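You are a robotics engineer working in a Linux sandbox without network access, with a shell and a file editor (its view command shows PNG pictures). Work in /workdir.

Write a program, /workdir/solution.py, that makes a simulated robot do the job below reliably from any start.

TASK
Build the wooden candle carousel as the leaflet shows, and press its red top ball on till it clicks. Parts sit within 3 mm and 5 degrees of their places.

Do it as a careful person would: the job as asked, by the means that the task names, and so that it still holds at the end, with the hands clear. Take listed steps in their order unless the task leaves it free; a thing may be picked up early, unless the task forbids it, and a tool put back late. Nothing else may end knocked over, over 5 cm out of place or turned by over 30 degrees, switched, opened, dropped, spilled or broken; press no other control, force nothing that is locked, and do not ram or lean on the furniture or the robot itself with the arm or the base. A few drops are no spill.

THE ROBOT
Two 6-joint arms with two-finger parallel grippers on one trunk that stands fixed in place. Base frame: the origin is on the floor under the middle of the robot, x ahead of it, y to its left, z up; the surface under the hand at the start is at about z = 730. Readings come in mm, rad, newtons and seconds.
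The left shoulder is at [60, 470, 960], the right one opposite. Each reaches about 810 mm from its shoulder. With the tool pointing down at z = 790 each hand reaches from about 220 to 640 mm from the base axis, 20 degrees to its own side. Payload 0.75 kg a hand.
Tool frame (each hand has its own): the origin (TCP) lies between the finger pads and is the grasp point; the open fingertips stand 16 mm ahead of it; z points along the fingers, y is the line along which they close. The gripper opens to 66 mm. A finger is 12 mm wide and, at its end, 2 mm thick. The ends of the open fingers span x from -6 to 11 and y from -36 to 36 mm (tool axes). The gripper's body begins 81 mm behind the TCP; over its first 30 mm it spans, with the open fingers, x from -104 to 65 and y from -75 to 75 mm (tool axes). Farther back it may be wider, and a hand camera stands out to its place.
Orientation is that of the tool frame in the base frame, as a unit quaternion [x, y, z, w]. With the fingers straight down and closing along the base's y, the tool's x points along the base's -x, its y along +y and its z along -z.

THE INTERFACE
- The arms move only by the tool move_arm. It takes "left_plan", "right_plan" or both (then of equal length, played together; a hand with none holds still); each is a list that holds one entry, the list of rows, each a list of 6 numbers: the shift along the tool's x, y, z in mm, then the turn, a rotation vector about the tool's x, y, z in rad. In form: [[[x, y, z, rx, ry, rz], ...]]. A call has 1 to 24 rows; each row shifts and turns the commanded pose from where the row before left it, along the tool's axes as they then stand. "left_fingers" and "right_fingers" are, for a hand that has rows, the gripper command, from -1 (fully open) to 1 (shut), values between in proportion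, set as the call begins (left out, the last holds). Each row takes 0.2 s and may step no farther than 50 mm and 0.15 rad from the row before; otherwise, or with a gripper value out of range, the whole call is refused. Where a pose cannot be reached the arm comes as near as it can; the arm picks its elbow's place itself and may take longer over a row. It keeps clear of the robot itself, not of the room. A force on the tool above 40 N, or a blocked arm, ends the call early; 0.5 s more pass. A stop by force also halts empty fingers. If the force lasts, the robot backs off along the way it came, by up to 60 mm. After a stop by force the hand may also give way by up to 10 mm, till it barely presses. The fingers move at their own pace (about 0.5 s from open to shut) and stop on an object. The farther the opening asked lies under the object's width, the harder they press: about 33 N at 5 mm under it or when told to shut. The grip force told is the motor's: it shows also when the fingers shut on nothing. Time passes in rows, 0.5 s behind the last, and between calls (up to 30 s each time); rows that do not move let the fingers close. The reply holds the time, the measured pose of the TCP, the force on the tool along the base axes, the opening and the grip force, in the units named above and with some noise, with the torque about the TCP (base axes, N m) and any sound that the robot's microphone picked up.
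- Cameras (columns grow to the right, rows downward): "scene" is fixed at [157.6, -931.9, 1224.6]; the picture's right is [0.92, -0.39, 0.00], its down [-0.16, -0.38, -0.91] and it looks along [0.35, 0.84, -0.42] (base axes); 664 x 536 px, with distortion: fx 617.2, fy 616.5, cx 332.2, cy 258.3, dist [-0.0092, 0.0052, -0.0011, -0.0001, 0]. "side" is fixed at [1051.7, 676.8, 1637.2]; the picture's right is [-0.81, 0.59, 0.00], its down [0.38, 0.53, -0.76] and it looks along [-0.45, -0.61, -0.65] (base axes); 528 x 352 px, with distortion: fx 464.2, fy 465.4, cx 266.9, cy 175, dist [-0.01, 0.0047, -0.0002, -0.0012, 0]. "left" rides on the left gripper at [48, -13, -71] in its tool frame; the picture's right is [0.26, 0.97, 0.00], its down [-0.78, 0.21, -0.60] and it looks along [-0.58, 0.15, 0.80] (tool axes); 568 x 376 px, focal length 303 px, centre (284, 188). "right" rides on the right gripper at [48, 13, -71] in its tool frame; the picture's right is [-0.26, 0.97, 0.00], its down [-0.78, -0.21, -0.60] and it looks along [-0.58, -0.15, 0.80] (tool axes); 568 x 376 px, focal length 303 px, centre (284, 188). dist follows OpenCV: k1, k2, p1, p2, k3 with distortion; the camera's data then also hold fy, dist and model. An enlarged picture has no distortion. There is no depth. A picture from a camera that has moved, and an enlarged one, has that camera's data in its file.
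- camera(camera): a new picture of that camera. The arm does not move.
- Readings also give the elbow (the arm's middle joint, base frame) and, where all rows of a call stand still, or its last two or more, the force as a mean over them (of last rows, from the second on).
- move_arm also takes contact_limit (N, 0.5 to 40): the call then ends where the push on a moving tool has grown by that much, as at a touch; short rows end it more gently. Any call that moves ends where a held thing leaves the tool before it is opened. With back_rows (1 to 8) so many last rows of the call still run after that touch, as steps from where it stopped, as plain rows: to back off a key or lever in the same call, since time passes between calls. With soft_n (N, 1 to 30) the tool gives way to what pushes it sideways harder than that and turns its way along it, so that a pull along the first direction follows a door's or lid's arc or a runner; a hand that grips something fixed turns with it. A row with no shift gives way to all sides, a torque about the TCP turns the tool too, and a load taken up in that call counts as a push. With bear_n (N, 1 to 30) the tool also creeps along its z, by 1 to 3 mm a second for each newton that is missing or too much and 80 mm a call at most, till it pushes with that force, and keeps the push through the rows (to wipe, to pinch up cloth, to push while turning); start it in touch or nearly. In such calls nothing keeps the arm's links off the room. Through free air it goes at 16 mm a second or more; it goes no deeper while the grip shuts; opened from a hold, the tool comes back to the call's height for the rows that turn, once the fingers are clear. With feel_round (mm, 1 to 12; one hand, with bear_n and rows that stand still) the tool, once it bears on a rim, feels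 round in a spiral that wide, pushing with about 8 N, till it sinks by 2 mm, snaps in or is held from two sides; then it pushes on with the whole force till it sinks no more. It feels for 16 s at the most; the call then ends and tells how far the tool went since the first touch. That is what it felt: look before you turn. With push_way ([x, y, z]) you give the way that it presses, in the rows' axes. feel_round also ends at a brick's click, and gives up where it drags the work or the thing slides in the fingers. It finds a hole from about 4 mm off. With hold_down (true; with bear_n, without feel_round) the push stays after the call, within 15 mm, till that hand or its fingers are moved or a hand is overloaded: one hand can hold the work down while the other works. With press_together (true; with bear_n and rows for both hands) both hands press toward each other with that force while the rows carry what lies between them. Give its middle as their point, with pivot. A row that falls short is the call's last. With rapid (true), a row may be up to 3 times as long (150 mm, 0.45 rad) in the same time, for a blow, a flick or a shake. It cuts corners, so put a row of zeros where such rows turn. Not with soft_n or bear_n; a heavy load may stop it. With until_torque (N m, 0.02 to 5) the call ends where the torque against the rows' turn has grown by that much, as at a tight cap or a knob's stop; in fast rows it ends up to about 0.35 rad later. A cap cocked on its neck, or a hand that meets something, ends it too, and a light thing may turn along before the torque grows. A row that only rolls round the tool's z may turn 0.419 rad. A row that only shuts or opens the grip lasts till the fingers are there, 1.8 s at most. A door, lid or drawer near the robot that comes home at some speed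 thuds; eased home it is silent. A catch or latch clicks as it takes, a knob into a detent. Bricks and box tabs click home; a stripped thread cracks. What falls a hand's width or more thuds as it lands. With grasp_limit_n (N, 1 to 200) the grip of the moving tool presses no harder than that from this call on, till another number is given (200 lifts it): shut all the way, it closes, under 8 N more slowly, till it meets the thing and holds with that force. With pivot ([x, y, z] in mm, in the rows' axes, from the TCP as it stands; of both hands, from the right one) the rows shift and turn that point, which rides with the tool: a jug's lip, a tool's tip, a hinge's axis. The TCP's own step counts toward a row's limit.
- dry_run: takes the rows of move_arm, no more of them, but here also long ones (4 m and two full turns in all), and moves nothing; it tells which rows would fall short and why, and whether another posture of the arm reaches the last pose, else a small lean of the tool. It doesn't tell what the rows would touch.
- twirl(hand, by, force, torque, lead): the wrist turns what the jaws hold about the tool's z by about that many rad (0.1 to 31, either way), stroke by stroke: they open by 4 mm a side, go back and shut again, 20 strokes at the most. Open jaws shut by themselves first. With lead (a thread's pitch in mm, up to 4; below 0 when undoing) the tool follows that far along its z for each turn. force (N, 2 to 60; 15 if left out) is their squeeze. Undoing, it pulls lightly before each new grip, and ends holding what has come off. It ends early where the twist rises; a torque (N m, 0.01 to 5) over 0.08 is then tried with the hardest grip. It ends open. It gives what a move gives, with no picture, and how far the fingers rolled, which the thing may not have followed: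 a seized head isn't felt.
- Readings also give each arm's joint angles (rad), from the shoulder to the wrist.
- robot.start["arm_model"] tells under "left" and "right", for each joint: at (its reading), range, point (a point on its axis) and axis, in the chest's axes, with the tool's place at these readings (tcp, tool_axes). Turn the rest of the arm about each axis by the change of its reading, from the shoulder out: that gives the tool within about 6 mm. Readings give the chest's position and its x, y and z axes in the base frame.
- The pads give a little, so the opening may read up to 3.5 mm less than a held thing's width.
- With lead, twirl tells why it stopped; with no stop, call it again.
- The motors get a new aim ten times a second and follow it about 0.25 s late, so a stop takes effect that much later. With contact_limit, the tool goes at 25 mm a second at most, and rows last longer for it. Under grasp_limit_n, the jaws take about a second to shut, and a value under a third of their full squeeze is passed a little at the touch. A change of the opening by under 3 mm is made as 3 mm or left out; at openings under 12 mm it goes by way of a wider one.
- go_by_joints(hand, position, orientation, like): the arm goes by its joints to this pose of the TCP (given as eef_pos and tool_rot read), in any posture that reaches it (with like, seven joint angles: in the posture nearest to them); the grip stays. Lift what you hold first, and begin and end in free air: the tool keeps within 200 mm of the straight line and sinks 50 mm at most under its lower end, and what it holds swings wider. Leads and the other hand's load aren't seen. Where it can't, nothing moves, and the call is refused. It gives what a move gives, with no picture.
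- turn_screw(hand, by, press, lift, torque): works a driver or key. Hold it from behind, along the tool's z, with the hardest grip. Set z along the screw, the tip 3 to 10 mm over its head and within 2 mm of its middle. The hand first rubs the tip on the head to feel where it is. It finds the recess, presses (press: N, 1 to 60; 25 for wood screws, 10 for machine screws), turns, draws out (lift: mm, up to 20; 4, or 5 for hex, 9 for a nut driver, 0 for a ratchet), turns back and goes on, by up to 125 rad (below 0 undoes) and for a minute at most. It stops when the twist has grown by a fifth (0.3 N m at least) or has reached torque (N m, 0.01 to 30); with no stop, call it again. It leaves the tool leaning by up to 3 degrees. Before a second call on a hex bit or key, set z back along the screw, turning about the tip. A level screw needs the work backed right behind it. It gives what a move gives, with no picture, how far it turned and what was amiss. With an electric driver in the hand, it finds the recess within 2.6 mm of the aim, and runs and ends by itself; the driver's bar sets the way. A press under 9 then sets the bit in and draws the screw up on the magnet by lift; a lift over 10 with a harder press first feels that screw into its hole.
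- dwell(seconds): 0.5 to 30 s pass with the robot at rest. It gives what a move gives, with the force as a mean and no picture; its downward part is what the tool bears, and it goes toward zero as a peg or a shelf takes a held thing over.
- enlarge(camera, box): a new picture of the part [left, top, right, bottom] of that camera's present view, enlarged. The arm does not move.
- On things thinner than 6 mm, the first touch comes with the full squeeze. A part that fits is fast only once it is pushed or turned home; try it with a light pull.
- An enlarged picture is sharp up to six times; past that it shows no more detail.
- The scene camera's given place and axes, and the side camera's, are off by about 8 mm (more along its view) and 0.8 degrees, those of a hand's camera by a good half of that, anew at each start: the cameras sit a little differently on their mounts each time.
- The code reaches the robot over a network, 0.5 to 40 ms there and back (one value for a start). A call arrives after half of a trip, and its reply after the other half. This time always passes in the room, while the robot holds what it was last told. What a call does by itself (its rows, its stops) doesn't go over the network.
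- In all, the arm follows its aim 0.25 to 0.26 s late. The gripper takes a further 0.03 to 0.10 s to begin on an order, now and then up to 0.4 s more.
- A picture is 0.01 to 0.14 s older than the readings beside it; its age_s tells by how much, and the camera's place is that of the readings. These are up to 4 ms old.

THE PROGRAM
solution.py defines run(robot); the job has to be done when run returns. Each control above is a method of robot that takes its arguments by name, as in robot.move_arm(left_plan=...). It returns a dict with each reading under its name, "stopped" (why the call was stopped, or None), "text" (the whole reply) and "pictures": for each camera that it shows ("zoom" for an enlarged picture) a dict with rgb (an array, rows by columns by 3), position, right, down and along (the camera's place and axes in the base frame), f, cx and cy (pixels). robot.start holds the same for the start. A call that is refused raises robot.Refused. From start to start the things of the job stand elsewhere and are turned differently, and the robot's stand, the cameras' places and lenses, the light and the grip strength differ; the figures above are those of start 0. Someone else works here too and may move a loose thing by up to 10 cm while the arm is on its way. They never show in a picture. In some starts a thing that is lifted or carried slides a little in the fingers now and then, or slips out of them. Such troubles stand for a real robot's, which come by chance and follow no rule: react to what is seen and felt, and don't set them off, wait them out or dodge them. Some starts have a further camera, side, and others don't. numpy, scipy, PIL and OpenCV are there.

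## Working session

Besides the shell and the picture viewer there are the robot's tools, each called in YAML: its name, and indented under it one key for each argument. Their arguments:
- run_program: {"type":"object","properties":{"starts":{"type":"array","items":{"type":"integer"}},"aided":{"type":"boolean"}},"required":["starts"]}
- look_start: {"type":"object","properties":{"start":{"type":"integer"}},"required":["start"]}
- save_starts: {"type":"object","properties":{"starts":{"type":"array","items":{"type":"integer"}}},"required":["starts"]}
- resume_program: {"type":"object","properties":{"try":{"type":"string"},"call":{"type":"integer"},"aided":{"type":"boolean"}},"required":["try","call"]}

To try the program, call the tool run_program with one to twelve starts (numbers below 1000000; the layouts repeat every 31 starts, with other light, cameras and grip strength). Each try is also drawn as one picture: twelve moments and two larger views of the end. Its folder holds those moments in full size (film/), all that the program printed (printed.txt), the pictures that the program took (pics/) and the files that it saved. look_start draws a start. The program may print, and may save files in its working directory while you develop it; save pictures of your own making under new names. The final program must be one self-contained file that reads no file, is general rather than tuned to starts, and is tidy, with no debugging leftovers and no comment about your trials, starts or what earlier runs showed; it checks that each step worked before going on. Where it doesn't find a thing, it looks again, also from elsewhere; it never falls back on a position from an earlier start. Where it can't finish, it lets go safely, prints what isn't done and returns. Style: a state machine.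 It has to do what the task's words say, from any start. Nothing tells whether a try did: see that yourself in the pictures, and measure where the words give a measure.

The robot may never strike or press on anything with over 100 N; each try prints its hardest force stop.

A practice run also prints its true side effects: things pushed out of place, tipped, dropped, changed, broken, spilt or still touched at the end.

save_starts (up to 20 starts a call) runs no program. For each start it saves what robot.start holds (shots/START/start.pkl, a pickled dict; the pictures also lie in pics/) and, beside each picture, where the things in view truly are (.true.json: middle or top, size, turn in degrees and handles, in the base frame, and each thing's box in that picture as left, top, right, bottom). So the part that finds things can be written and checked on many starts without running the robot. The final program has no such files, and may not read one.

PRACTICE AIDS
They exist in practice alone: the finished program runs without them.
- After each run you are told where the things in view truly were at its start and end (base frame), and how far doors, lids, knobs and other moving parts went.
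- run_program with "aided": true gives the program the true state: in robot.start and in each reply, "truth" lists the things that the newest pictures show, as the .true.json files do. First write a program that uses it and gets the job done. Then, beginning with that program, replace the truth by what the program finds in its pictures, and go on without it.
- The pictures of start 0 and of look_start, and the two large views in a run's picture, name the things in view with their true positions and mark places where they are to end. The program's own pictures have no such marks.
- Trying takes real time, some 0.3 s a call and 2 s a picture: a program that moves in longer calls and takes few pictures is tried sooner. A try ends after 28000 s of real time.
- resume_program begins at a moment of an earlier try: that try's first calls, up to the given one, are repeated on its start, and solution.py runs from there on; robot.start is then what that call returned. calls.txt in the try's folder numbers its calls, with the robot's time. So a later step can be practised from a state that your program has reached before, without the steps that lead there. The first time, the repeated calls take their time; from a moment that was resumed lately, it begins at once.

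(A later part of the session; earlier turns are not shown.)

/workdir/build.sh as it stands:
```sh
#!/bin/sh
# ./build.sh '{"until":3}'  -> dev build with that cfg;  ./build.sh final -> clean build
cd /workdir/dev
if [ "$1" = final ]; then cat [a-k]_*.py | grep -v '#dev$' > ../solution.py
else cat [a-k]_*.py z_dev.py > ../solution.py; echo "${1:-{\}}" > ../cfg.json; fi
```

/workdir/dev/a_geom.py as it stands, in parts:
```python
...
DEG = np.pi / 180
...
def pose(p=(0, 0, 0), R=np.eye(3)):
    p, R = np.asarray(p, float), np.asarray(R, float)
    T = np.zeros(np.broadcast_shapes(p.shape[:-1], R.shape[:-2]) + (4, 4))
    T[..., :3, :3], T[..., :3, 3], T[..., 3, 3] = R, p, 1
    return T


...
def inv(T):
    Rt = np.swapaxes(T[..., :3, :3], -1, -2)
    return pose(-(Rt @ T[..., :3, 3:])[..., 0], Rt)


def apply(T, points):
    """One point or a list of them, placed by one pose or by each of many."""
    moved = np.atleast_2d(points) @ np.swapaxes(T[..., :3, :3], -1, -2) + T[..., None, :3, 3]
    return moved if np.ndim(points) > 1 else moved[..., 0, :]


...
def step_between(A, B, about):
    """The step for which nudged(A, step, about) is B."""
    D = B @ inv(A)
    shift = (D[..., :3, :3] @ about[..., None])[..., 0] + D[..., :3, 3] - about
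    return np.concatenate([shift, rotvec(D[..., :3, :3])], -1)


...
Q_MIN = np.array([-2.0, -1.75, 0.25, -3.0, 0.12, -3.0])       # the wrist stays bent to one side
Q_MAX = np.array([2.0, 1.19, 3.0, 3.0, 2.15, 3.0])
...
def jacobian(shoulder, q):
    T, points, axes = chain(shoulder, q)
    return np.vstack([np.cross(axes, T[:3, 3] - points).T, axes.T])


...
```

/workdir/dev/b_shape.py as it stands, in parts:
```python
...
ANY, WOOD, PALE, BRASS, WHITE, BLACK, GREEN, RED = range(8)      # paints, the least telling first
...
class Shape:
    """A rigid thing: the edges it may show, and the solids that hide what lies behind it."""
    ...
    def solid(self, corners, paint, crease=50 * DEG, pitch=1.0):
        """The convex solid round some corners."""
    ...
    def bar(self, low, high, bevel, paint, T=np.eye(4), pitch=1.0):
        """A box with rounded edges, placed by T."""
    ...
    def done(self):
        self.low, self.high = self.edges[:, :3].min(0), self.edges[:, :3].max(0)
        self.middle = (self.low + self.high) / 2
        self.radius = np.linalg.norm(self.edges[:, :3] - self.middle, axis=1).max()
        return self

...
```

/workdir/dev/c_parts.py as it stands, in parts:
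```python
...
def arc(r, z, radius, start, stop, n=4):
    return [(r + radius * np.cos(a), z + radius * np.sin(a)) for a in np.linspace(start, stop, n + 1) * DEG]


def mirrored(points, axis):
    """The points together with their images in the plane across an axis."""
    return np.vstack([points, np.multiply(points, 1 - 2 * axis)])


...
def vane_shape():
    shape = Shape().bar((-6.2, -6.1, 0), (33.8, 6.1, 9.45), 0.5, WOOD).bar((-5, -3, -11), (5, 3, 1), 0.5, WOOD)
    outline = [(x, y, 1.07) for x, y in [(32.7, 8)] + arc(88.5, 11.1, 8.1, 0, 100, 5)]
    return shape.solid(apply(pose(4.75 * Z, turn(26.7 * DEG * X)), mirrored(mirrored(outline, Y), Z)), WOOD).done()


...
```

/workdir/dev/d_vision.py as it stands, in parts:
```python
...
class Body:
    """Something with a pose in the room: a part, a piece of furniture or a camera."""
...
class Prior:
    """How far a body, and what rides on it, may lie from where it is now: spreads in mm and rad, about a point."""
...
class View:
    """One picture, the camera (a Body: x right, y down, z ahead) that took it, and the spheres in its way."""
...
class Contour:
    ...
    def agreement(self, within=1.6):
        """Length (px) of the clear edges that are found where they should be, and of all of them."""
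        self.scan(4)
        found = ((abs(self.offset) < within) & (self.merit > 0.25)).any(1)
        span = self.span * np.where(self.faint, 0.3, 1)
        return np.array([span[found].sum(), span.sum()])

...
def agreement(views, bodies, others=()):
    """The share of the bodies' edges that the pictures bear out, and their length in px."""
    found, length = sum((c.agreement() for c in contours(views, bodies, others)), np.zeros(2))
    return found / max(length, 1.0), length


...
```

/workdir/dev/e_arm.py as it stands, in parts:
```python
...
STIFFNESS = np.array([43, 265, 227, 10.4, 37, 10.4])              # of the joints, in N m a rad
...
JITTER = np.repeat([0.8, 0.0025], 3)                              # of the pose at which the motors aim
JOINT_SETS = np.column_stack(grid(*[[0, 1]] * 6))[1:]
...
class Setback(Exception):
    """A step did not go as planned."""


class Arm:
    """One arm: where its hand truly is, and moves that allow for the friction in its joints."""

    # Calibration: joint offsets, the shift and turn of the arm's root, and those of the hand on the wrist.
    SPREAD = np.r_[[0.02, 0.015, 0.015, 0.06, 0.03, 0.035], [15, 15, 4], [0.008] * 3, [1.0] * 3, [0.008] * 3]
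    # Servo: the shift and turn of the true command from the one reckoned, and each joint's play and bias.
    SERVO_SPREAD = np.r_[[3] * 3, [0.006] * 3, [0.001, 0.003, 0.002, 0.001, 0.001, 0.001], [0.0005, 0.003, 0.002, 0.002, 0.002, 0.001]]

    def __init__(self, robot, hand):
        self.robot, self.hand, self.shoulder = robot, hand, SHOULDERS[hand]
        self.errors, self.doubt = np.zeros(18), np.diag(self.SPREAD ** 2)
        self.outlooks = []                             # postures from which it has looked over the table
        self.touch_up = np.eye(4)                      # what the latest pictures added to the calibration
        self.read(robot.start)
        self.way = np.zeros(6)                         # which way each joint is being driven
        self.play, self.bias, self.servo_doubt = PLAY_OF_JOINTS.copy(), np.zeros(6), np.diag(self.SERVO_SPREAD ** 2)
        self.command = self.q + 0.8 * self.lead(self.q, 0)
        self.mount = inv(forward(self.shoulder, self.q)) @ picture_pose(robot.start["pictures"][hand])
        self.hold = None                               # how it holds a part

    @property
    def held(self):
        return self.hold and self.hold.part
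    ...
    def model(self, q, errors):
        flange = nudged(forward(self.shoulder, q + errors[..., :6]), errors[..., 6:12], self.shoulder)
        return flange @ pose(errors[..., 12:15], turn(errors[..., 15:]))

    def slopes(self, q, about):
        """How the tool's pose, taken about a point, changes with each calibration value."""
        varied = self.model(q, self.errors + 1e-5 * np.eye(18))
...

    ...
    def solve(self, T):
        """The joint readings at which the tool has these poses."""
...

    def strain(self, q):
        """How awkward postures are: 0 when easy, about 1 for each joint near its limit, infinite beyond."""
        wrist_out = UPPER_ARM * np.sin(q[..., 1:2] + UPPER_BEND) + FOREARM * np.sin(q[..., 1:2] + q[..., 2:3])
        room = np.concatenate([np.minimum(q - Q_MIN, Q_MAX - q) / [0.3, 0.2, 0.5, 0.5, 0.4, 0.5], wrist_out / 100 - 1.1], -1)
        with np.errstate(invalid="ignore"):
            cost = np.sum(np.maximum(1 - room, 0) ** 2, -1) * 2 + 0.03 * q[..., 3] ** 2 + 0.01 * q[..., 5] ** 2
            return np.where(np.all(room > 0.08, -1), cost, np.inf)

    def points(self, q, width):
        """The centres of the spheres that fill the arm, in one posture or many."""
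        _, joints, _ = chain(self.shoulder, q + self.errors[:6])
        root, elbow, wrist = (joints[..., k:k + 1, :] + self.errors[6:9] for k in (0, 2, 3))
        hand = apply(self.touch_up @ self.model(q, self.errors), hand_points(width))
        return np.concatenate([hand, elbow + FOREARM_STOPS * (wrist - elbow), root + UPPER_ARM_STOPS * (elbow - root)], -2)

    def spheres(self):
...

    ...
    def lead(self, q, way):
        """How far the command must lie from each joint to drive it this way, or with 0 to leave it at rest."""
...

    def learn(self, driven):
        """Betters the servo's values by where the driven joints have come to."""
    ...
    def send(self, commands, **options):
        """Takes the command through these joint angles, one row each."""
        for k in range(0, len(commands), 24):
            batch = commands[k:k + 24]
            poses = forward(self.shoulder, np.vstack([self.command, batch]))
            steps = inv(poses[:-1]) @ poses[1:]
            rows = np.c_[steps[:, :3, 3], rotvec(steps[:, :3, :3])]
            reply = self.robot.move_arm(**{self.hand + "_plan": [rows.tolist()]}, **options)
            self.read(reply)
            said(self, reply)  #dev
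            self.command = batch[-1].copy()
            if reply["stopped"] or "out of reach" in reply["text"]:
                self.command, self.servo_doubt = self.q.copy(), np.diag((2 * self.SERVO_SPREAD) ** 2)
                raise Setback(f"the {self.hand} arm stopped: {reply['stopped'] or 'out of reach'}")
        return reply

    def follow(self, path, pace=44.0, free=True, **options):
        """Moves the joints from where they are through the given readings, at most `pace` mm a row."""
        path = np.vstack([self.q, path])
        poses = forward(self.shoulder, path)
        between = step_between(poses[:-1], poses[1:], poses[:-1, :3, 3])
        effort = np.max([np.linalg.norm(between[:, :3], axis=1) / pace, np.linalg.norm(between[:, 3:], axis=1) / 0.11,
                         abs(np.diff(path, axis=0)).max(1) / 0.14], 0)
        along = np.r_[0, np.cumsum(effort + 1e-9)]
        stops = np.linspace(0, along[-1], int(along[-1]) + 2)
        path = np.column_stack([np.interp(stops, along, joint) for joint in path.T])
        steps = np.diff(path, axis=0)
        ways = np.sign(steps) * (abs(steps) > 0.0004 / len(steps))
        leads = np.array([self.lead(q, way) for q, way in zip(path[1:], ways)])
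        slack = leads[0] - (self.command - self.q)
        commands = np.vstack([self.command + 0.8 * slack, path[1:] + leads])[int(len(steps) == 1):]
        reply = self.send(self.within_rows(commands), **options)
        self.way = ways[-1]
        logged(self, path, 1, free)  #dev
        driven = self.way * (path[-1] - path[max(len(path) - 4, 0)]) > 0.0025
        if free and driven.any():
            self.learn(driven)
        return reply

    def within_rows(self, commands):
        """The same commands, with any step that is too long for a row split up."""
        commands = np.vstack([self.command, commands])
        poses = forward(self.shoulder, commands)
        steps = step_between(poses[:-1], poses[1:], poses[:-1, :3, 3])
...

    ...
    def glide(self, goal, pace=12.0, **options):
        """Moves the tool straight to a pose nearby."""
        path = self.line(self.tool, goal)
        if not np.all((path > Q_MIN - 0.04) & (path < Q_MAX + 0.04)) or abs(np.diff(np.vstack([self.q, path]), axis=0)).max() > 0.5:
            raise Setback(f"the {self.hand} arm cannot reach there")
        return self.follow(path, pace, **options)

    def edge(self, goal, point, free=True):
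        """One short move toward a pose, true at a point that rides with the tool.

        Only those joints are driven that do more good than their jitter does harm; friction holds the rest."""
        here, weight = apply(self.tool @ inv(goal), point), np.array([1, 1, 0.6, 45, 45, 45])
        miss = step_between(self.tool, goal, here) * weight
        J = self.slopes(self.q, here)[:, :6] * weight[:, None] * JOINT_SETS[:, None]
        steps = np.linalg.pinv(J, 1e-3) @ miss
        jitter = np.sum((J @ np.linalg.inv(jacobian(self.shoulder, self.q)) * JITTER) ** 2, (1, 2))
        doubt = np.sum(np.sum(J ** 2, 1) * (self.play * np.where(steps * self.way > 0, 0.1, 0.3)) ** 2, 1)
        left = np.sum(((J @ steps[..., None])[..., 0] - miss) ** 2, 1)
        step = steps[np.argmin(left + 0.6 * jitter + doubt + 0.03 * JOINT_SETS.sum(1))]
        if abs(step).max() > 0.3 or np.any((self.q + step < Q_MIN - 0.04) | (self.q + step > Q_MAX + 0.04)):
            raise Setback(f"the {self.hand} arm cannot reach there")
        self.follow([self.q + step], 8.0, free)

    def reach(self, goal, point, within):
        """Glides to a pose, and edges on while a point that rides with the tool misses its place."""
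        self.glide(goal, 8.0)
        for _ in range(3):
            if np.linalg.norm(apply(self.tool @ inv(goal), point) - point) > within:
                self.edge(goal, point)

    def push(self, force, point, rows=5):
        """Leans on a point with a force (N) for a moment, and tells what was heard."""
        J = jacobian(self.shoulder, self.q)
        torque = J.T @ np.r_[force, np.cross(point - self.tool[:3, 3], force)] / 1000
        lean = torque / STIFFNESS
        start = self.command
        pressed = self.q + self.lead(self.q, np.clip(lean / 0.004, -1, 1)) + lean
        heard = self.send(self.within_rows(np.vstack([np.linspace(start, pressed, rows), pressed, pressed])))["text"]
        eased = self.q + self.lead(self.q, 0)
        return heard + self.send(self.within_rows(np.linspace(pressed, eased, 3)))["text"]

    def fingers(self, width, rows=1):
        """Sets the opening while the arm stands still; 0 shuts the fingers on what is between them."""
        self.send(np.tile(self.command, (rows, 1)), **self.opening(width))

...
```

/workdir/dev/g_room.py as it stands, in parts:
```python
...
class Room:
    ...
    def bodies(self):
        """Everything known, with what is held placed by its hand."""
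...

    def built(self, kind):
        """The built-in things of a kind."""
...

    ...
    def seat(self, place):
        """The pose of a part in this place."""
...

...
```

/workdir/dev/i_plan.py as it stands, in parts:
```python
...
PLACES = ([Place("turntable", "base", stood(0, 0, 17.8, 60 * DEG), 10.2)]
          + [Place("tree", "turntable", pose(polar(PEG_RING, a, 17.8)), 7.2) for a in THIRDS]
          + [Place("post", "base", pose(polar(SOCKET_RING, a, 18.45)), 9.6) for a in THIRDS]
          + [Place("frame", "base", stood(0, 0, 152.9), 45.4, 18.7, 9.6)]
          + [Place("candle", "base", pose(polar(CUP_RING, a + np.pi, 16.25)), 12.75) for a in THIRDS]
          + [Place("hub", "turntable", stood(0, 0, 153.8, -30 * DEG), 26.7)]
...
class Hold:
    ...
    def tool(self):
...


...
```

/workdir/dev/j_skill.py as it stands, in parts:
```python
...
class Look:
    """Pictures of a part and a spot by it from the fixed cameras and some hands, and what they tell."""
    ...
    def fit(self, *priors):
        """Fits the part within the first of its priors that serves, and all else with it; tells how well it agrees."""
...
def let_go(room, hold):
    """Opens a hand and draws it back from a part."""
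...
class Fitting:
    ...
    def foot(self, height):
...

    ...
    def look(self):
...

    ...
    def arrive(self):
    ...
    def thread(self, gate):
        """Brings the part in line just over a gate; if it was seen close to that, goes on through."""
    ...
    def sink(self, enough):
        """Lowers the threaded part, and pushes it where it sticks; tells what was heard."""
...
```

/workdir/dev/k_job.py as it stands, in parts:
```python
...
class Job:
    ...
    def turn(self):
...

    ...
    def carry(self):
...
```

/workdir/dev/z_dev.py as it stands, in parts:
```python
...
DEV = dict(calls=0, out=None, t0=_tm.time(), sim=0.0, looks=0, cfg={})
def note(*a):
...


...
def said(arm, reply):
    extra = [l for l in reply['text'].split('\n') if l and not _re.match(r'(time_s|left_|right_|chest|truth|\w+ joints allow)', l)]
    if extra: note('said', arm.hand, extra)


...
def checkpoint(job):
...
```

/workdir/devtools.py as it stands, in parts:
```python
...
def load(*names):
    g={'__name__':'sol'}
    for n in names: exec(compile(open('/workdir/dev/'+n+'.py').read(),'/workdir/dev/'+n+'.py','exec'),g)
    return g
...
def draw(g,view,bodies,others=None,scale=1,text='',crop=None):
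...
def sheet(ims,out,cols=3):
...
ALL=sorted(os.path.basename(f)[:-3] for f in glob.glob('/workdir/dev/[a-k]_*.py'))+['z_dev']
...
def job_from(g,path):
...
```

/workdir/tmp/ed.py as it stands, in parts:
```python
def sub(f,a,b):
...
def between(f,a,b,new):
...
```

```bash
cd /workdir; V=XXX ./lg 022_start3 0 100
```

```text
813 ===== choose
813 plan vane 1.34 left -15 0.0
813 ===== fetch
818 look vane 0.88 si0.87/443 le0.87/399 le0.89/659 others 0.84 sd [0.12 0.69 0.61]
820 at grasp [0.2 -0.3 -0.5 -0.1 -0.1 -0.0]
821 width 10.9 of 12.2
826 look vane 0.90 si0.92/326 le0.90/446 le0.88/439 others 0.82 sd [0.23 0.89 0.65]
826 ===== carry
826 carry 0.53 0.53 None
826 ===== fit
835 look vane 0.79 sc0.80/571 si0.79/254 le0.81/451 le0.84/668 ri0.78/120 ri0.52/214 others 0.87 sd [0.33 0.31 0.13]
835   seen [0.3 -2.2 0.0 -0.5 0.7 -0.7] 2.28 25.74 host tilt 0.06
836   step 17.74 1.49 17.05
837   step 14 0.75 15.62
838   step 15.0 0.69 13.88
843 look vane 0.74 sc0.85/618 le0.69/448 le0.74/542 ri0.67/233 ri0.65/372 others 0.89 sd [0.25 0.31 0.11]
843   seen [-0.2 0.3 -0.0 -0.4 0.5 0.0] 0.39 13.4 host tilt 0.05
844   step 7.5 1.43 4.44
849 look vane 0.76 sc0.88/612 le0.82/441 le0.69/474 ri0.74/190 ri0.54/330 others 0.88 sd [0.28 0.31 0.12]
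849   seen [-1.2 0.4 -0.0 -0.4 0.7 -0.1] 1.54 5.14 host tilt 1.36
850   step 1.14 1.22 -1.24
855 look vane 0.83 sc0.92/574 le0.87/453 le0.79/464 ri0.83/188 ri0.68/355 others 0.89 sd [0.26 0.3 0.11]
855   seen [-0.8 -0.0 -0.1 -2.0 -2.1 0.1] 1.37 0.47 host tilt 2.89
863 look vane 0.86 sc0.93/717 si0.71/176 le0.85/418 le0.93/639 ri0.81/294 ri0.79/574 others 0.88 sd [0.24 0.28 0.11]
863 built [-1.6 0.9 0.6 -4.1 -5.4 -0.0] 0.86
863 ===== choose
863 plan vane 1.37 left -30 0.0
863 ===== fetch
868 look vane 0.88 sc0.93/522 si0.88/391 le0.85/370 le0.85/632 others 0.87 sd [0.08 0.39 0.18]
870 at grasp [0.7 -0.7 -0.3 0.2 -0.0 -0.0]
871 width 10.9 of 12.2
877 look vane 0.86 sc0.90/412 si0.93/231 le0.82/471 le0.82/476 others 0.87 sd [0.15 0.48 0.19]
877 ===== carry
877 carry 0.55 0.55 None
877 ===== fit
885 look vane 0.77 si0.62/354 le0.82/435 le0.81/700 ri0.79/113 ri0.75/240 others 0.87 sd [0.29 0.33 0.16]
885   seen [-0.1 -3.5 0.1 -4.4 0.4 -0.5] 3.29 25.07 host tilt 2.23
886   step 17.07 1.19 17.28
887   step 14 0.63 14.07
892 look vane 0.74 si0.63/348 le0.79/440 le0.83/612 ri0.65/179 ri0.67/362 others 0.86 sd [0.28 0.33 0.17]
892   seen [0.3 1.5 -0.0 0.1 0.3 0.3] 1.81 13.96 host tilt 2.24
893   step 13.96 1.53 14.77
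894   step 14.77 1.94 14.95
895   step 14.95 1.43 16.76
896   step 15.0 0.93 17.18
897   step 7.5 1.66 6.54
902 look vane 0.74 si0.54/304 le0.84/445 le0.84/551 ri0.48/170 ri0.77/312 others 0.82 sd [0.29 0.37 0.21]
902   seen [-0.6 1.1 -0.1 0.1 0.6 -0.1] 1.73 5.56 host tilt 2.43
903   step 1.56 2.35 0.23
908 look vane 0.75 si0.68/285 le0.84/439 le0.79/498 ri0.70/143 ri0.63/264 others 0.86 sd [0.31 0.35 0.2]
908   seen [-0.7 0.8 -0.1 -0.4 1.1 -0.2] 1.59 0.89 host tilt 2.76
915 look vane 0.82 si0.83/418 le0.77/398 le0.90/618 ri0.73/320 ri0.80/594 others 0.86 sd [0.29 0.31 0.16]
915 built [-0.4 1.9 0.4 -5.9 -1.1 -0.2] 0.82
915 ===== choose
915 plan vane 1.67 left -30 0.0
915 ===== fetch
919 look vane 0.86 si0.83/441 le0.90/485 le0.86/753 others 0.84 sd [0.15 0.32 0.25]
921 at grasp [-0.2 -0.9 -0.2 -0.2 0.1 0.1]
922 width 10.9 of 12.2
927 look vane 0.79 si0.82/379 le0.72/523 le0.83/667 others 0.85 sd [0.2 0.33 0.27]
927 ===== carry
927 carry 0.77 0.77 None
927 ===== fit
935 look vane 0.75 si0.88/422 le0.80/517 ri0.59/185 ri0.61/367 others 0.84 sd [0.34 0.39 0.17]
935   seen [1.1 -0.5 0.0 1.0 1.7 0.5] 0.78 27.89 host tilt 2.85
935 SETBACK the left arm cannot reach there
935 end base [493.6 0.5 730.0] tilt 0.0 head -0.0
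935 end turntable [0.1 -0.7 18.4] tilt 0.3 head 60.9
935 end post [57.7 -0.1 18.7] tilt 0.1 head -45.0
935 end post [-29.0 50.0 18.7] tilt 0.2 head -135.2
935 end post [-28.9 -50.4 18.6] tilt 0.4 head -30.4
935 end frame [-0.1 0.3 153.1] tilt 0.1 head 0.0
935 end vane [-1.9 20.0 190.1] tilt 6.3 head 93.7
935 end vane [-17.8 9.1 190.3] tilt 7.2 head 154.0
935 end tree [-26.0 -0.7 36.2] tilt 0.5 head -29.5
935 end hub [0.2 -0.3 172.2] tilt 2.9 head -86.1
935 end candle [37.9 65.2 16.4] tilt 0.3 head -45.5
935 end candle [37.3 -65.7 16.2] tilt 0.0 head -59.6
935 end candle [-74.9 -0.1 16.2] tilt 0.3 head -164.6
935 end tree [12.6 22.2 36.1] tilt 0.4 head 164.9
935 end tree [13.4 -23.4 36.4] tilt 0.5 head -162.8
```

View /workdir/runs/022_start3/film.png

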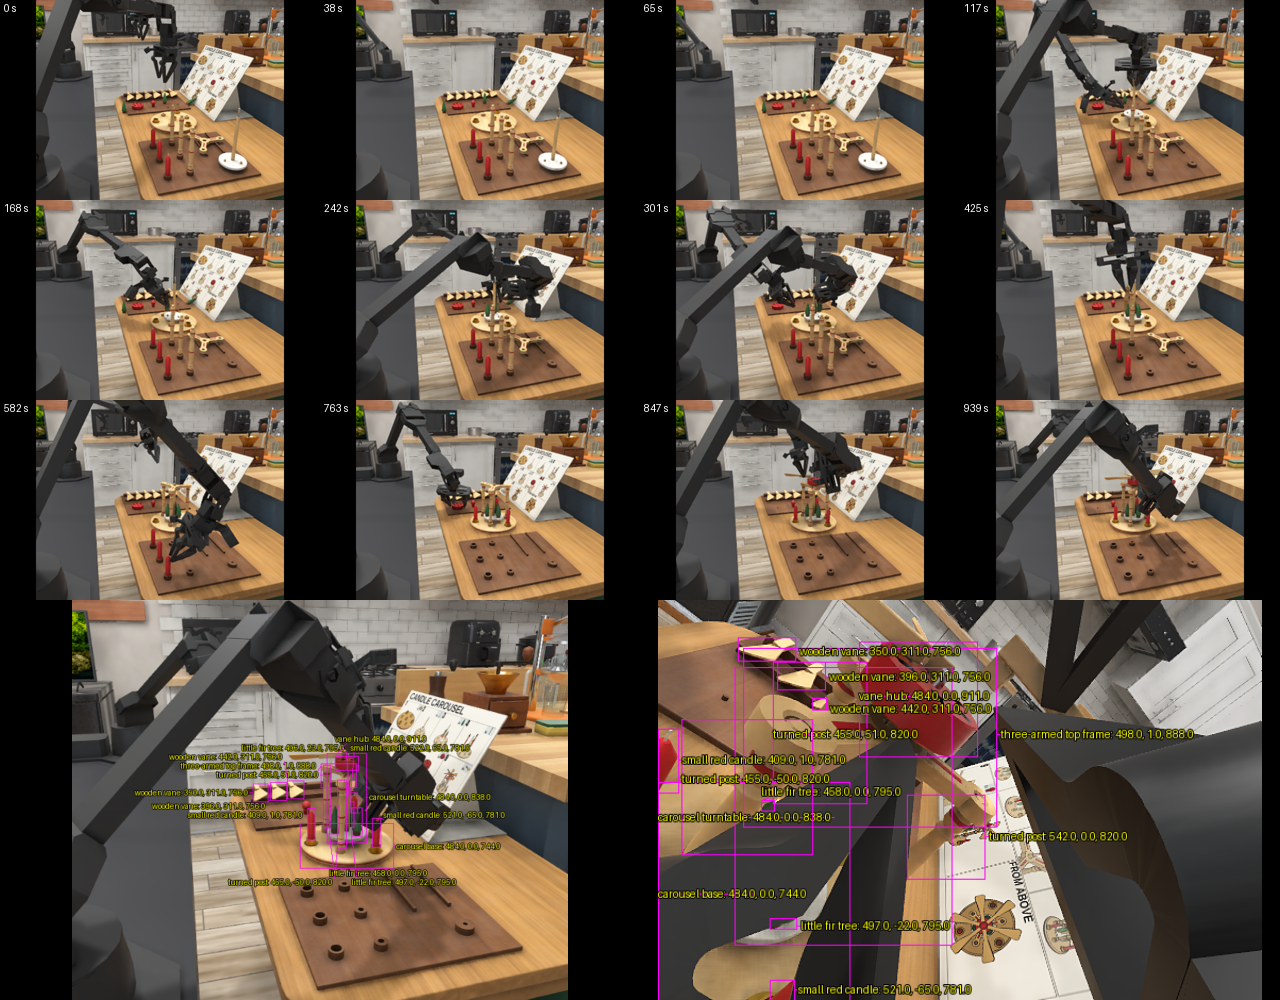

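View /workdir/runs/022_start3/look0915.jpg

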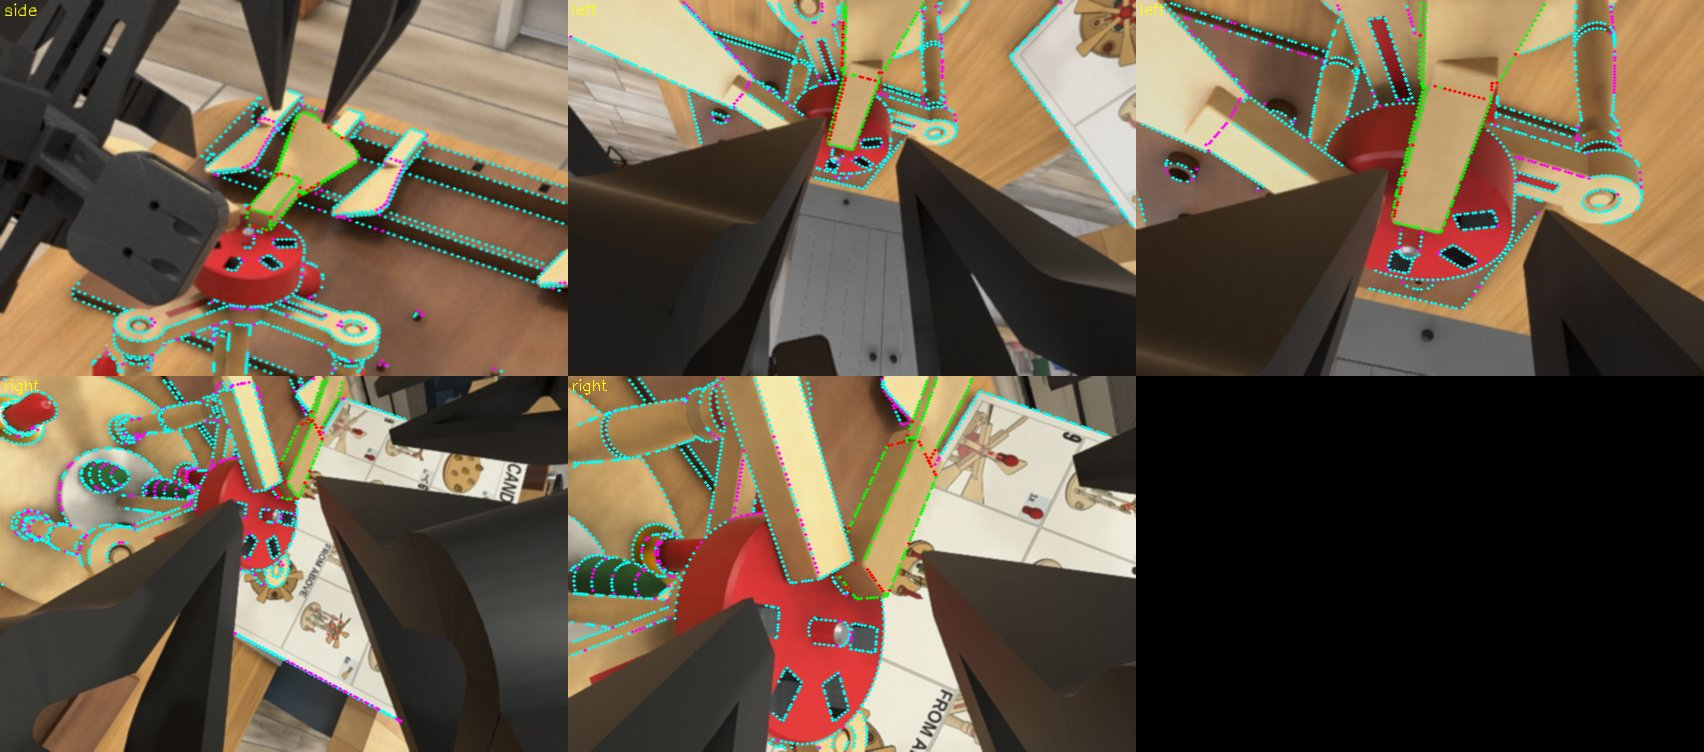

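```bash
cd /workdir; cat > tmp/d1.py <<'E'
from devtools import *
g=load(*ALL);globals().update({k:v for k,v in g.items() if k!='__name__'})
job=job_from(g,'runs/022_start3/ck0927_fit.pkl');f=job.plan;arm=f.arm
for h in (27,20,14,0): q=arm.solve(f.tool(h));print(h,q,arm.strain(q))
print(PLACES.index(f.place), f.hold.T)
E
./py tmp/d1.py; tail -3 runs/022_start3/moves.txt | cut -c1-400
```

```text
27 [-0.84  0.98  0.38  0.14  1.33 -0.37] 1.0949606313666935
20 [-0.84  0.96  0.44  0.15  1.29 -0.38] 0.790706498804392
14 [-0.84  0.96  0.47  0.15  1.26 -0.39] 0.6139846153822113
0 [-0.84  0.94  0.54  0.15  1.21 -0.4 ] 0.351290719926991
13 [[-0.87 -0.    0.5  20.21]
 [-0.    1.   -0.   -0.06]
 [-0.5  -0.   -0.87 16.58]
 [ 0.    0.    0.    1.  ]]
1 1 0 0.6977563731375659 0.40919252483413865 1.5934717237355143 1.0071603201530743 0.5154684837328756 0.3052197624555138 0.0 -0.55 1.65 0.0 1.5 0.0 -0.003659456468831429 -0.5712717022088366 1.6547207718932964 -0.0038934082742854694 1.5018779089578163 -0.00389062951950777 -0.016382015202467643 -0.5526174336359378 1.664165281194588 0.012593875424102983 1.4900134108825598 -0.01596931015147801 -1.0 -1
0 1 1 -0.03836125649551457 0.8510932161552004 1.2061978516089535 -0.6587505603116125 1.1683142264927828 1.8254791472057574 -0.8423481216070591 0.9808396731008816 0.380377393842474 0.14357397589131016 1.3270894261371728 -0.3708448339459256 -0.845750186311062 0.9703983462784143 0.3684335172623831 0.149730653055503 1.3288996119505507 -0.3759444305349913 -0.8422999160305247 0.9850816753014726 0.369531
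1 1 0 -0.016382015202467643 -0.5526174336359378 1.664165281194588 0.012593875424102983 1.4900134108825598 -0.01596931015147801 0.42567674353710705 0.8330458248926395 1.5329058567322837 1.91412955885378 1.330903625814147 -0.2911711194067375 0.4293231772495781 0.8278620719969587 1.5200690463820263 1.9215945738999975 1.3255655153257833 -0.2951415234261707 0.4296612437340396 0.8301724206095817 1.53163
```

```bash
cd /workdir; ls runs/022_start3/pics | tail -32 | tr '\n' ' '; tail -30 runs/022_start3/calls.txt | cut -c1-150
```

```text
964_zoom.json 964_zoom.png 965_zoom.json 965_zoom.png 966_zoom.json 966_zoom.png 967_zoom.json 967_zoom.png 968_zoom.json 968_zoom.png 970_zoom.json 970_zoom.png 971_zoom.json 971_zoom.png 972_zoom.json 972_zoom.png 978_zoom.json 978_zoom.png 979_zoom.json 979_zoom.png 980_zoom.json 980_zoom.png 984_zoom.json 984_zoom.png 985_zoom.json 985_zoom.png 986_zoom.json 986_zoom.png 987_zoom.json 987_zoom.png 988_zoom.json 988_zoom.png 906 902.2 s enlarge
907 902.2 s enlarge
908 902.6 s enlarge
909 905.9 s move_arm
910 907.8 s move_arm
911 907.8 s enlarge
912 907.9 s enlarge
913 908.2 s enlarge
914 908.3 s enlarge
915 908.6 s enlarge
916 915.5 s move_arm
917 915.6 s enlarge
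918 915.6 s enlarge
919 915.9 s enlarge
920 918.0 s move_arm
921 919.3 s move_arm
922 920.8 s move_arm
923 922.4 s move_arm
924 923.6 s move_arm
925 923.6 s enlarge
926 923.7 s enlarge
927 923.9 s enlarge
928 928.3 s move_arm
929 932.6 s move_arm
930 938.0 s move_arm
931 938.0 s enlarge
932 938.1 s enlarge
933 938.3 s enlarge
934 938.3 s enlarge
935 938.7 s enlarge
```

```bash
cd /workdir; ls runs/022_start3/pics | grep png | tail -40 | tr '\n' ' '; ./py -c "
import cv2,numpy as np
ims=[cv2.imread(f'runs/022_start3/pics/{n}_zoom.png') for n in (965,966,968)]
print([i.shape for i in ims])
cv2.imwrite('tmp/a.png',np.hstack([cv2.resize(i,(568,376)) for i in ims]))"
```

```text
926_zoom.png 927_zoom.png 928_zoom.png 929_zoom.png 933_zoom.png 934_zoom.png 935_zoom.png 936_zoom.png 937_zoom.png 941_zoom.png 942_zoom.png 943_zoom.png 944_zoom.png 945_zoom.png 951_zoom.png 952_zoom.png 953_zoom.png 954_zoom.png 955_zoom.png 957_zoom.png 958_zoom.png 959_zoom.png 960_zoom.png 961_zoom.png 964_zoom.png 965_zoom.png 966_zoom.png 967_zoom.png 968_zoom.png 970_zoom.png 971_zoom.png 972_zoom.png 978_zoom.png 979_zoom.png 980_zoom.png 984_zoom.png 985_zoom.png 986_zoom.png 987_zoom.png 988_zoom.png [(376, 568, 3), (376, 568, 3), (376, 568, 3)]
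```

View /workdir/tmp/a.png

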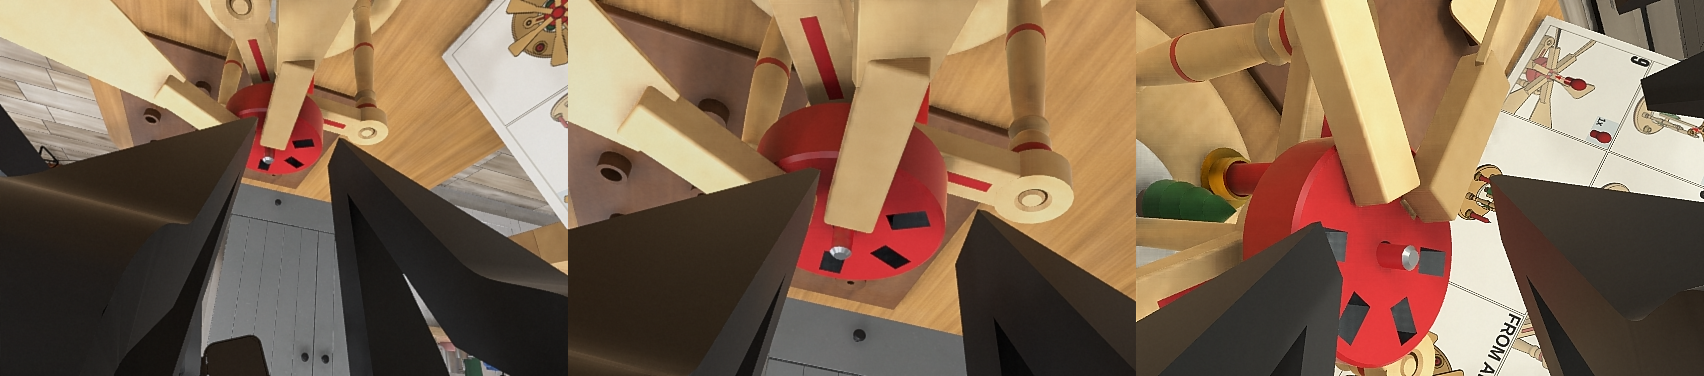

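```bash
cd /workdir; cat > tmp/d2.py <<'E'
from devtools import *
import json
g=load(*ALL);globals().update({k:v for k,v in g.items() if k!='__name__'})
job=job_from(g,'runs/022_start3/ck0915_choose.pkl');room=job.room
def pic(n):
    d=json.load(open(f'runs/022_start3/pics/{n}_zoom.json'));d['rgb']=cv2.imread(f'runs/022_start3/pics/{n}_zoom.png')[...,::-1];return d
print(pic(965).keys())
cams=[Body(a.hand,None,a.tool@a.mount) for a in room.arms]
sp=np.vstack([a.spheres() for a in room.arms])
views=[View(pic(n),cams[k],sp) for n,k in ((965,0),(966,0),(967,1),(968,1))]
def vs(L,b0=32.7):
    shape = Shape().bar((-6.2, -6.1, 0), (L, 6.1, 9.45), 0.5, WOOD).bar((-5, -3, -11), (5, 3, 1), 0.5, WOOD)
    outline = [(x, y, 1.07) for x, y in [(b0, 8)] + arc(88.5, 11.1, 8.1, 0, 100, 5)]
    return shape.solid(apply(pose(4.75 * Z, turn(26.7 * DEG * X)), mirrored(mirrored(outline, Y), Z)), WOOD).done()
V=room.built('vane')
for L in (33.8,35,36,37,37.5,38,38.5,39,40,41):
    s=vs(L)
    for v in V: v.shape=s
    print(L,np.round(agreement(views,V,room.bodies()),3))
s=vs(38.2)
for v in V: v.shape=s
sheet([draw(g,v,V,room.bodies(),1.5) for v in views[1::2]],'tmp/a.png',2)
E
./py tmp/d2.py
```

```text
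dict_keys(['position', 'right', 'down', 'along', 'f', 'cx', 'cy', 'age_s', 'rgb'])
33.8 [   0.83 3716.22]
35 [   0.83 3730.75]
36 [   0.83 3748.11]
37 [   0.84 3795.48]
37.5 [   0.84 3788.04]
38 [   0.86 3785.92]
38.5 [   0.86 3810.51]
39 [   0.86 3818.79]
40 [   0.82 3856.21]
41 [   0.83 3863.  ]
```

View /workdir/tmp/a.png

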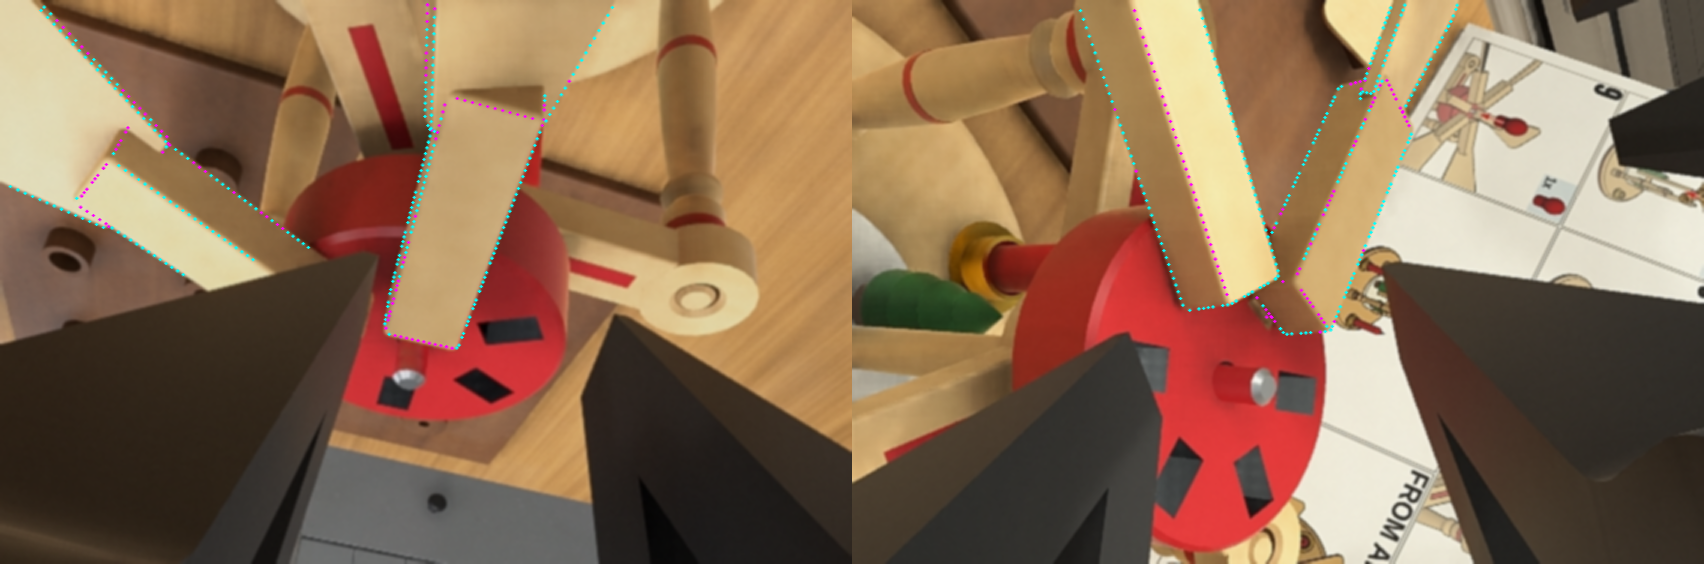

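```bash
cd /workdir; cat tmp/ed.py; cat tmp/p1.py; sed -n 1,60p dev/b_shape.py | grep -n "def \|class " ; grep -n "def " dev/b_shape.py; grep -h said runs/0*/log.txt | cut -c1-220 | head
```

```text
def sub(f,a,b):
    f='/workdir/dev/'+f if '/' not in f else f
    s=open(f).read(); assert s.count(a)==1,(f,a,s.count(a)); open(f,'w').write(s.replace(a,b))
def between(f,a,b,new):
    f='/workdir/dev/'+f if '/' not in f else f
    s=open(f).read(); assert s.count(a)==1,(f,a,s.count(a)); i=s.index(a); j=len(s) if b is None else s.index(b,i); open(f,'w').write(s[:i]+new+s[j:])
from devtools import *
t=time.time();g=load(*ALL);globals().update(g)
def tilt(T): return int(round(np.arctan2(np.hypot(T[0,2],T[1,2]),-T[2,2])/DEG))*(1 if T[2,0]>0 else -1)
def off(room,r): return wrap(heading(inv(room.seat(r.place))@r.T),ROTORS[r.name])
def turn_by(room,r,a):
    txt=''
    for _ in range(4):
        if abs(a)<0.02: break
        d,h=best_stroke(room,r,a)
        if h is None: return txt+'!noturn'
        room.spin(r,d);a-=d;txt+='@%s%d'%(h.arm.hand[0].upper(),round(d/DEG))
    return txt
for s in map(int,sys.argv[1].split(',')):
    room,_=room_from(g,s);B=[Body(n,SHAPES[n],T) for n,T in pickle.load(open(f'tmp/layout{s}.pkl','rb'))]
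    room.base=B[0];room.furniture={b.name:b for b in B[1:4]};room.parts=B[4:]
    for a in room.arms: a.q=REST.copy()
    out=[];t=time.time();last=None
    for place in PLACES:
        txt='' if place.kind==last else '| '+place.kind[:2]+' ';last=place.kind
        if place.kind in('post','ball'):
            r=room.built('turntable' if place.kind=='post' else 'hub')[0];txt+=turn_by(room,r,-off(room,r))
        loose=[p for p in room.parts if p.name==place.kind and not p.place]
        pl=Planner(room,place.kind,True);cost,hold,angle=pl.best_pick(loose)
        if angle and np.isfinite(cost):
            txt+=turn_by(room,room.built(place.host)[0],angle);pl=Planner(room,place.kind);cost,hold,_=pl.best_pick(loose)
        if np.isinf(cost):
            out.append(txt+'FAIL');loose[0].place=pl.places[0];loose[0].T=room.seat(pl.places[0]);continue
        arm=hold.arm;arm.hold=hold;txt+='%s%d'%(arm.hand[0].upper(),tilt(hold.T));pl=Planner(room,place.kind)
        c,pc,turnT=pl.best_seat(arm);h=pl.best_handover([(0,hold)],c)
        if h[1]:
            arm.hold=None;arm=h[3].arm;arm.hold=h[3];txt+='>%d'%tilt(h[3].T);c,pc,turnT=pl.best_seat(arm)
        if np.isinf(c): txt+='!seat'
        arm.hold=None;hold.part.place=pc;hold.part.T=room.seat(pc);out.append(txt+'(%.0f)'%cost)
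    print(s,room.base.p[:2].round(),'%.0fs'%(time.time()-t),' '.join(out),flush=True)
9:class Shape:
12:    def __init__(self):
18:    def _add(self, p, t, n1, n2, length, kind, paint1, paint2):
25:    def line(self, a, b, n1, n2, kind, paint1, paint2, pitch=1.0):
31:    def patch(self, corners, normal, inside, outside):
37:    def lathe(self, profile, paint, at=(0, 0), sides=40, crease=40 * DEG):
46:        def ring(r, z, offset=0.0):
12:    def __init__(self):
18:    def _add(self, p, t, n1, n2, length, kind, paint1, paint2):
25:    def line(self, a, b, n1, n2, kind, paint1, paint2, pitch=1.0):
31:    def patch(self, corners, normal, inside, outside):
37:    def lathe(self, profile, paint, at=(0, 0), sides=40, crease=40 * DEG):
46:        def ring(r, z, offset=0.0):
69:    def solid(self, corners, paint, crease=50 * DEG, pitch=1.0):
89:    def bar(self, low, high, bevel, paint, T=np.eye(4), pitch=1.0):
101:    def inside(self, points, margin=0.0):
110:    def done(self):
116:    def showing(self, eye):
129:    def hides(self, eye, points, grow=0.0):
[2 2s 1r] said left ["left joints allow a turn about the tool's z of: [3.84, -2.094]"]
[4 3s 2r] said left ["left joints allow a turn about the tool's z of: [3.84, -2.094]"]
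[6 6s 4r] said left ["left joints allow a turn about the tool's z of: [2.967, -2.967]"]
[8 7s 6r] said right ["right joints allow a turn about the tool's z of: [2.094, -3.84]"]
[10 9s 7r] said right ["right joints allow a turn about the tool's z of: [2.094, -3.84]"]
[12 12s 9r] said right ["right joints allow a turn about the tool's z of: [3.142, -2.967]"]
[22 20s 21r] said left ["left joints allow a turn about the tool's z of: [3.491, -2.443]"]
[25 25s 25r] said left ["left joints allow a turn about the tool's z of: [4.014, -1.92]"]
[28 31s 29r] said left ["left joints allow a turn about the tool's z of: [2.793, -3.142]"]
[29 34s 31r] said left ["left joints allow a turn about the tool's z of: [2.443, -3.491]"]
```

```bash
cd /workdir; cat > tmp/e1.py <<'E'
import sys; sys.path.insert(0,'/workdir/tmp')
from ed import *
sub('c_parts.py','(33.8, 6.1, 9.45)','(38.7, 6.1, 9.45)')
between('e_arm.py','        room = np.concatenate([np.minimum(q - Q_MIN','    def points(self','''        room = np.concatenate([np.minimum(q - Q_MIN, Q_MAX - q) / [0.3, 0.2, 0.65, 0.5, 0.4, 0.5], wrist_out / 100 - 1.1], -1)
        with np.errstate(invalid="ignore"):
            cost = np.maximum(1 - room, 0) ** 2 @ [2, 2, 6, 2, 2, 2, 2] + 0.03 * q[..., 3] ** 2 + 0.01 * q[..., 5] ** 2
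            return np.where(np.all(room > 0.08, -1), cost, np.inf)

''')
between('e_arm.py','        miss = step_between(self.tool, goal, here) * weight','    def reach(self','''        J = self.slopes(self.q, here)[:, :6] * weight[:, None] * JOINT_SETS[:, None]
        low, high = np.clip(Q_MIN - self.q, -0.2, 0), np.clip(Q_MAX - self.q, 0, 0.2)
        miss, steps, cure = step_between(self.tool, goal, here) * weight, 0, np.linalg.pinv(J, 1e-3)
        for _ in range(2):
            steps = np.clip(steps + (cure @ miss[..., None])[..., 0], low, high)
            miss = step_between(self.touch_up @ self.model(self.q + steps, self.errors), goal, point) * weight
        jitter = np.sum((J @ np.linalg.inv(jacobian(self.shoulder, self.q)) * JITTER) ** 2, (1, 2))
        doubt = np.sum(np.sum(J ** 2, 1) * (self.play * np.where(steps * self.way > 0, 0.1, 0.3)) ** 2, 1)
        best = np.argmin(np.sum(miss ** 2, 1) + 0.6 * jitter + doubt + 0.03 * JOINT_SETS.sum(1))
        self.follow([self.q + steps[best]], 8.0, free)

''')
sub('e_arm.py','''        self.hold = None                               # how it holds a part
''','''        self.hold = None                               # how it holds a part
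        self.trail = np.array([self.q])                # the postures of its latest move
        self.clicked = False                           # whether a click was heard during its moves
''')
sub('e_arm.py','''            self.command = batch[-1].copy()
''','''            self.command, self.clicked = batch[-1].copy(), self.clicked or "click" in reply["text"]
''')
sub('e_arm.py','''                raise Setback(f"the {self.hand} arm stopped: {reply['stopped'] or 'out of reach'}")
        return reply
''','''                raise Stopped(f"the {self.hand} arm stopped: {reply['stopped'] or 'out of reach'}", self)
''')
sub('e_arm.py','''    """A step did not go as planned."""
''','''    """A step did not go as planned."""


class Stopped(Setback):
    """A move ended early."""

    def __init__(self, why, arm):
        super().__init__(why)
        self.arm = arm
''')
sub('e_arm.py','''        reply = self.send(self.within_rows(commands), **options)
        self.way = ways[-1]
''','''        self.trail, self.way = path, ways[-1]
        self.send(self.within_rows(commands), **options)
''')
sub('e_arm.py','''            self.learn(driven)
        return reply
''','''            self.learn(driven)

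    def retreat(self):
        """Goes back a little along a move that ended early."""
        reached = np.argmin(np.linalg.norm(self.trail - self.q, axis=1))
        self.follow(self.trail[max(reached - 2, 0):reached + 1][::-1][:2 + (reached > 1)][reached > 0:], 12.0, False)
''')
sub('e_arm.py','        return self.follow(path, pace, **options)\n','        self.follow(path, pace, **options)\n')
between('e_arm.py','    def push(self','    def fingers(self','''    def push(self, force, point, rows=5):
        """Leans on a point with a force (N) for a moment."""
        J = jacobian(self.shoulder, self.q)
        lean = J.T @ np.r_[force, np.cross(point - self.tool[:3, 3], force)] / 1000 / STIFFNESS
        pressed = self.q + self.lead(self.q, np.clip(lean / 0.004, -1, 1)) + lean
        self.trail = np.array([self.q])
        self.send(self.within_rows(np.vstack([np.linspace(self.command, pressed, rows), pressed, pressed])))
        self.send(self.within_rows(np.linspace(pressed, self.q + self.lead(self.q, 0), 3)))

''')
sub('e_arm.py','''        self.follow(self.trail[max(reached - 2, 0):reached + 1][::-1][:2 + (reached > 1)][reached > 0:], 12.0, False)''',
'''        self.follow(self.trail[[max(reached - 1, 0), max(reached - 2, 0)]], 12.0, False)''')
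sub('z_dev.py',"if extra: note('said', arm.hand, extra)","if extra: note('said', arm.hand, extra)\n    if DEV['cfg'].get('forces'): note('force', reply[arm.hand + '_wrist_force'], reply[arm.hand + '_width'])")
E
./py tmp/e1.py
cat > tmp/x1.py <<'E'
# vane: does a firm push make it fast?
job.state='carry'; job.state=job.carry()
f=job.plan; f.arrive()
for _ in range(20):
    f.look()
    if f.height<1 and f.aside<2: break
    gates=[g for g in f.place.gates if g<f.height+2.5]
    if gates or f.aside>2.5: f.thread(max(gates,default=f.place.gates[-1]))
    else: f.sink(1.0)
DEV['cfg']['forces']=1
for F in (5,12,22):
    f.arm.push(-F*Z,f.foot(0)); f.look()
DEV['cfg']['forces']=0
let_go(room,f.hold); f.part.place=f.place
Look(room,f.eyes,f.part,f.part.p).fit(Prior(f.part,1.5,0.04),Prior(f.part,4,0.15))
for v in room.built('vane'): note('vane',miss(inv(room.seat(v.place))@v.T,np.eye(4),np.zeros(3)))
job.state='choose'; checkpoint(job)
E
./build.sh '{"resume":"runs/022_start3/ck0927_fit.pkl","script":"tmp/x1.py"}'; cat >> tmp/x1.py <<'E'
E
sed -i "1a for a in room.arms: a.trail=np.array([a.q]); a.clicked=False" tmp/x1.py; head -3 tmp/x1.py
```

```text
# vane: does a firm push make it fast?
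for a in room.arms: a.trail=np.array([a.q]); a.clicked=False
job.state='carry'; job.state=job.carry()
```

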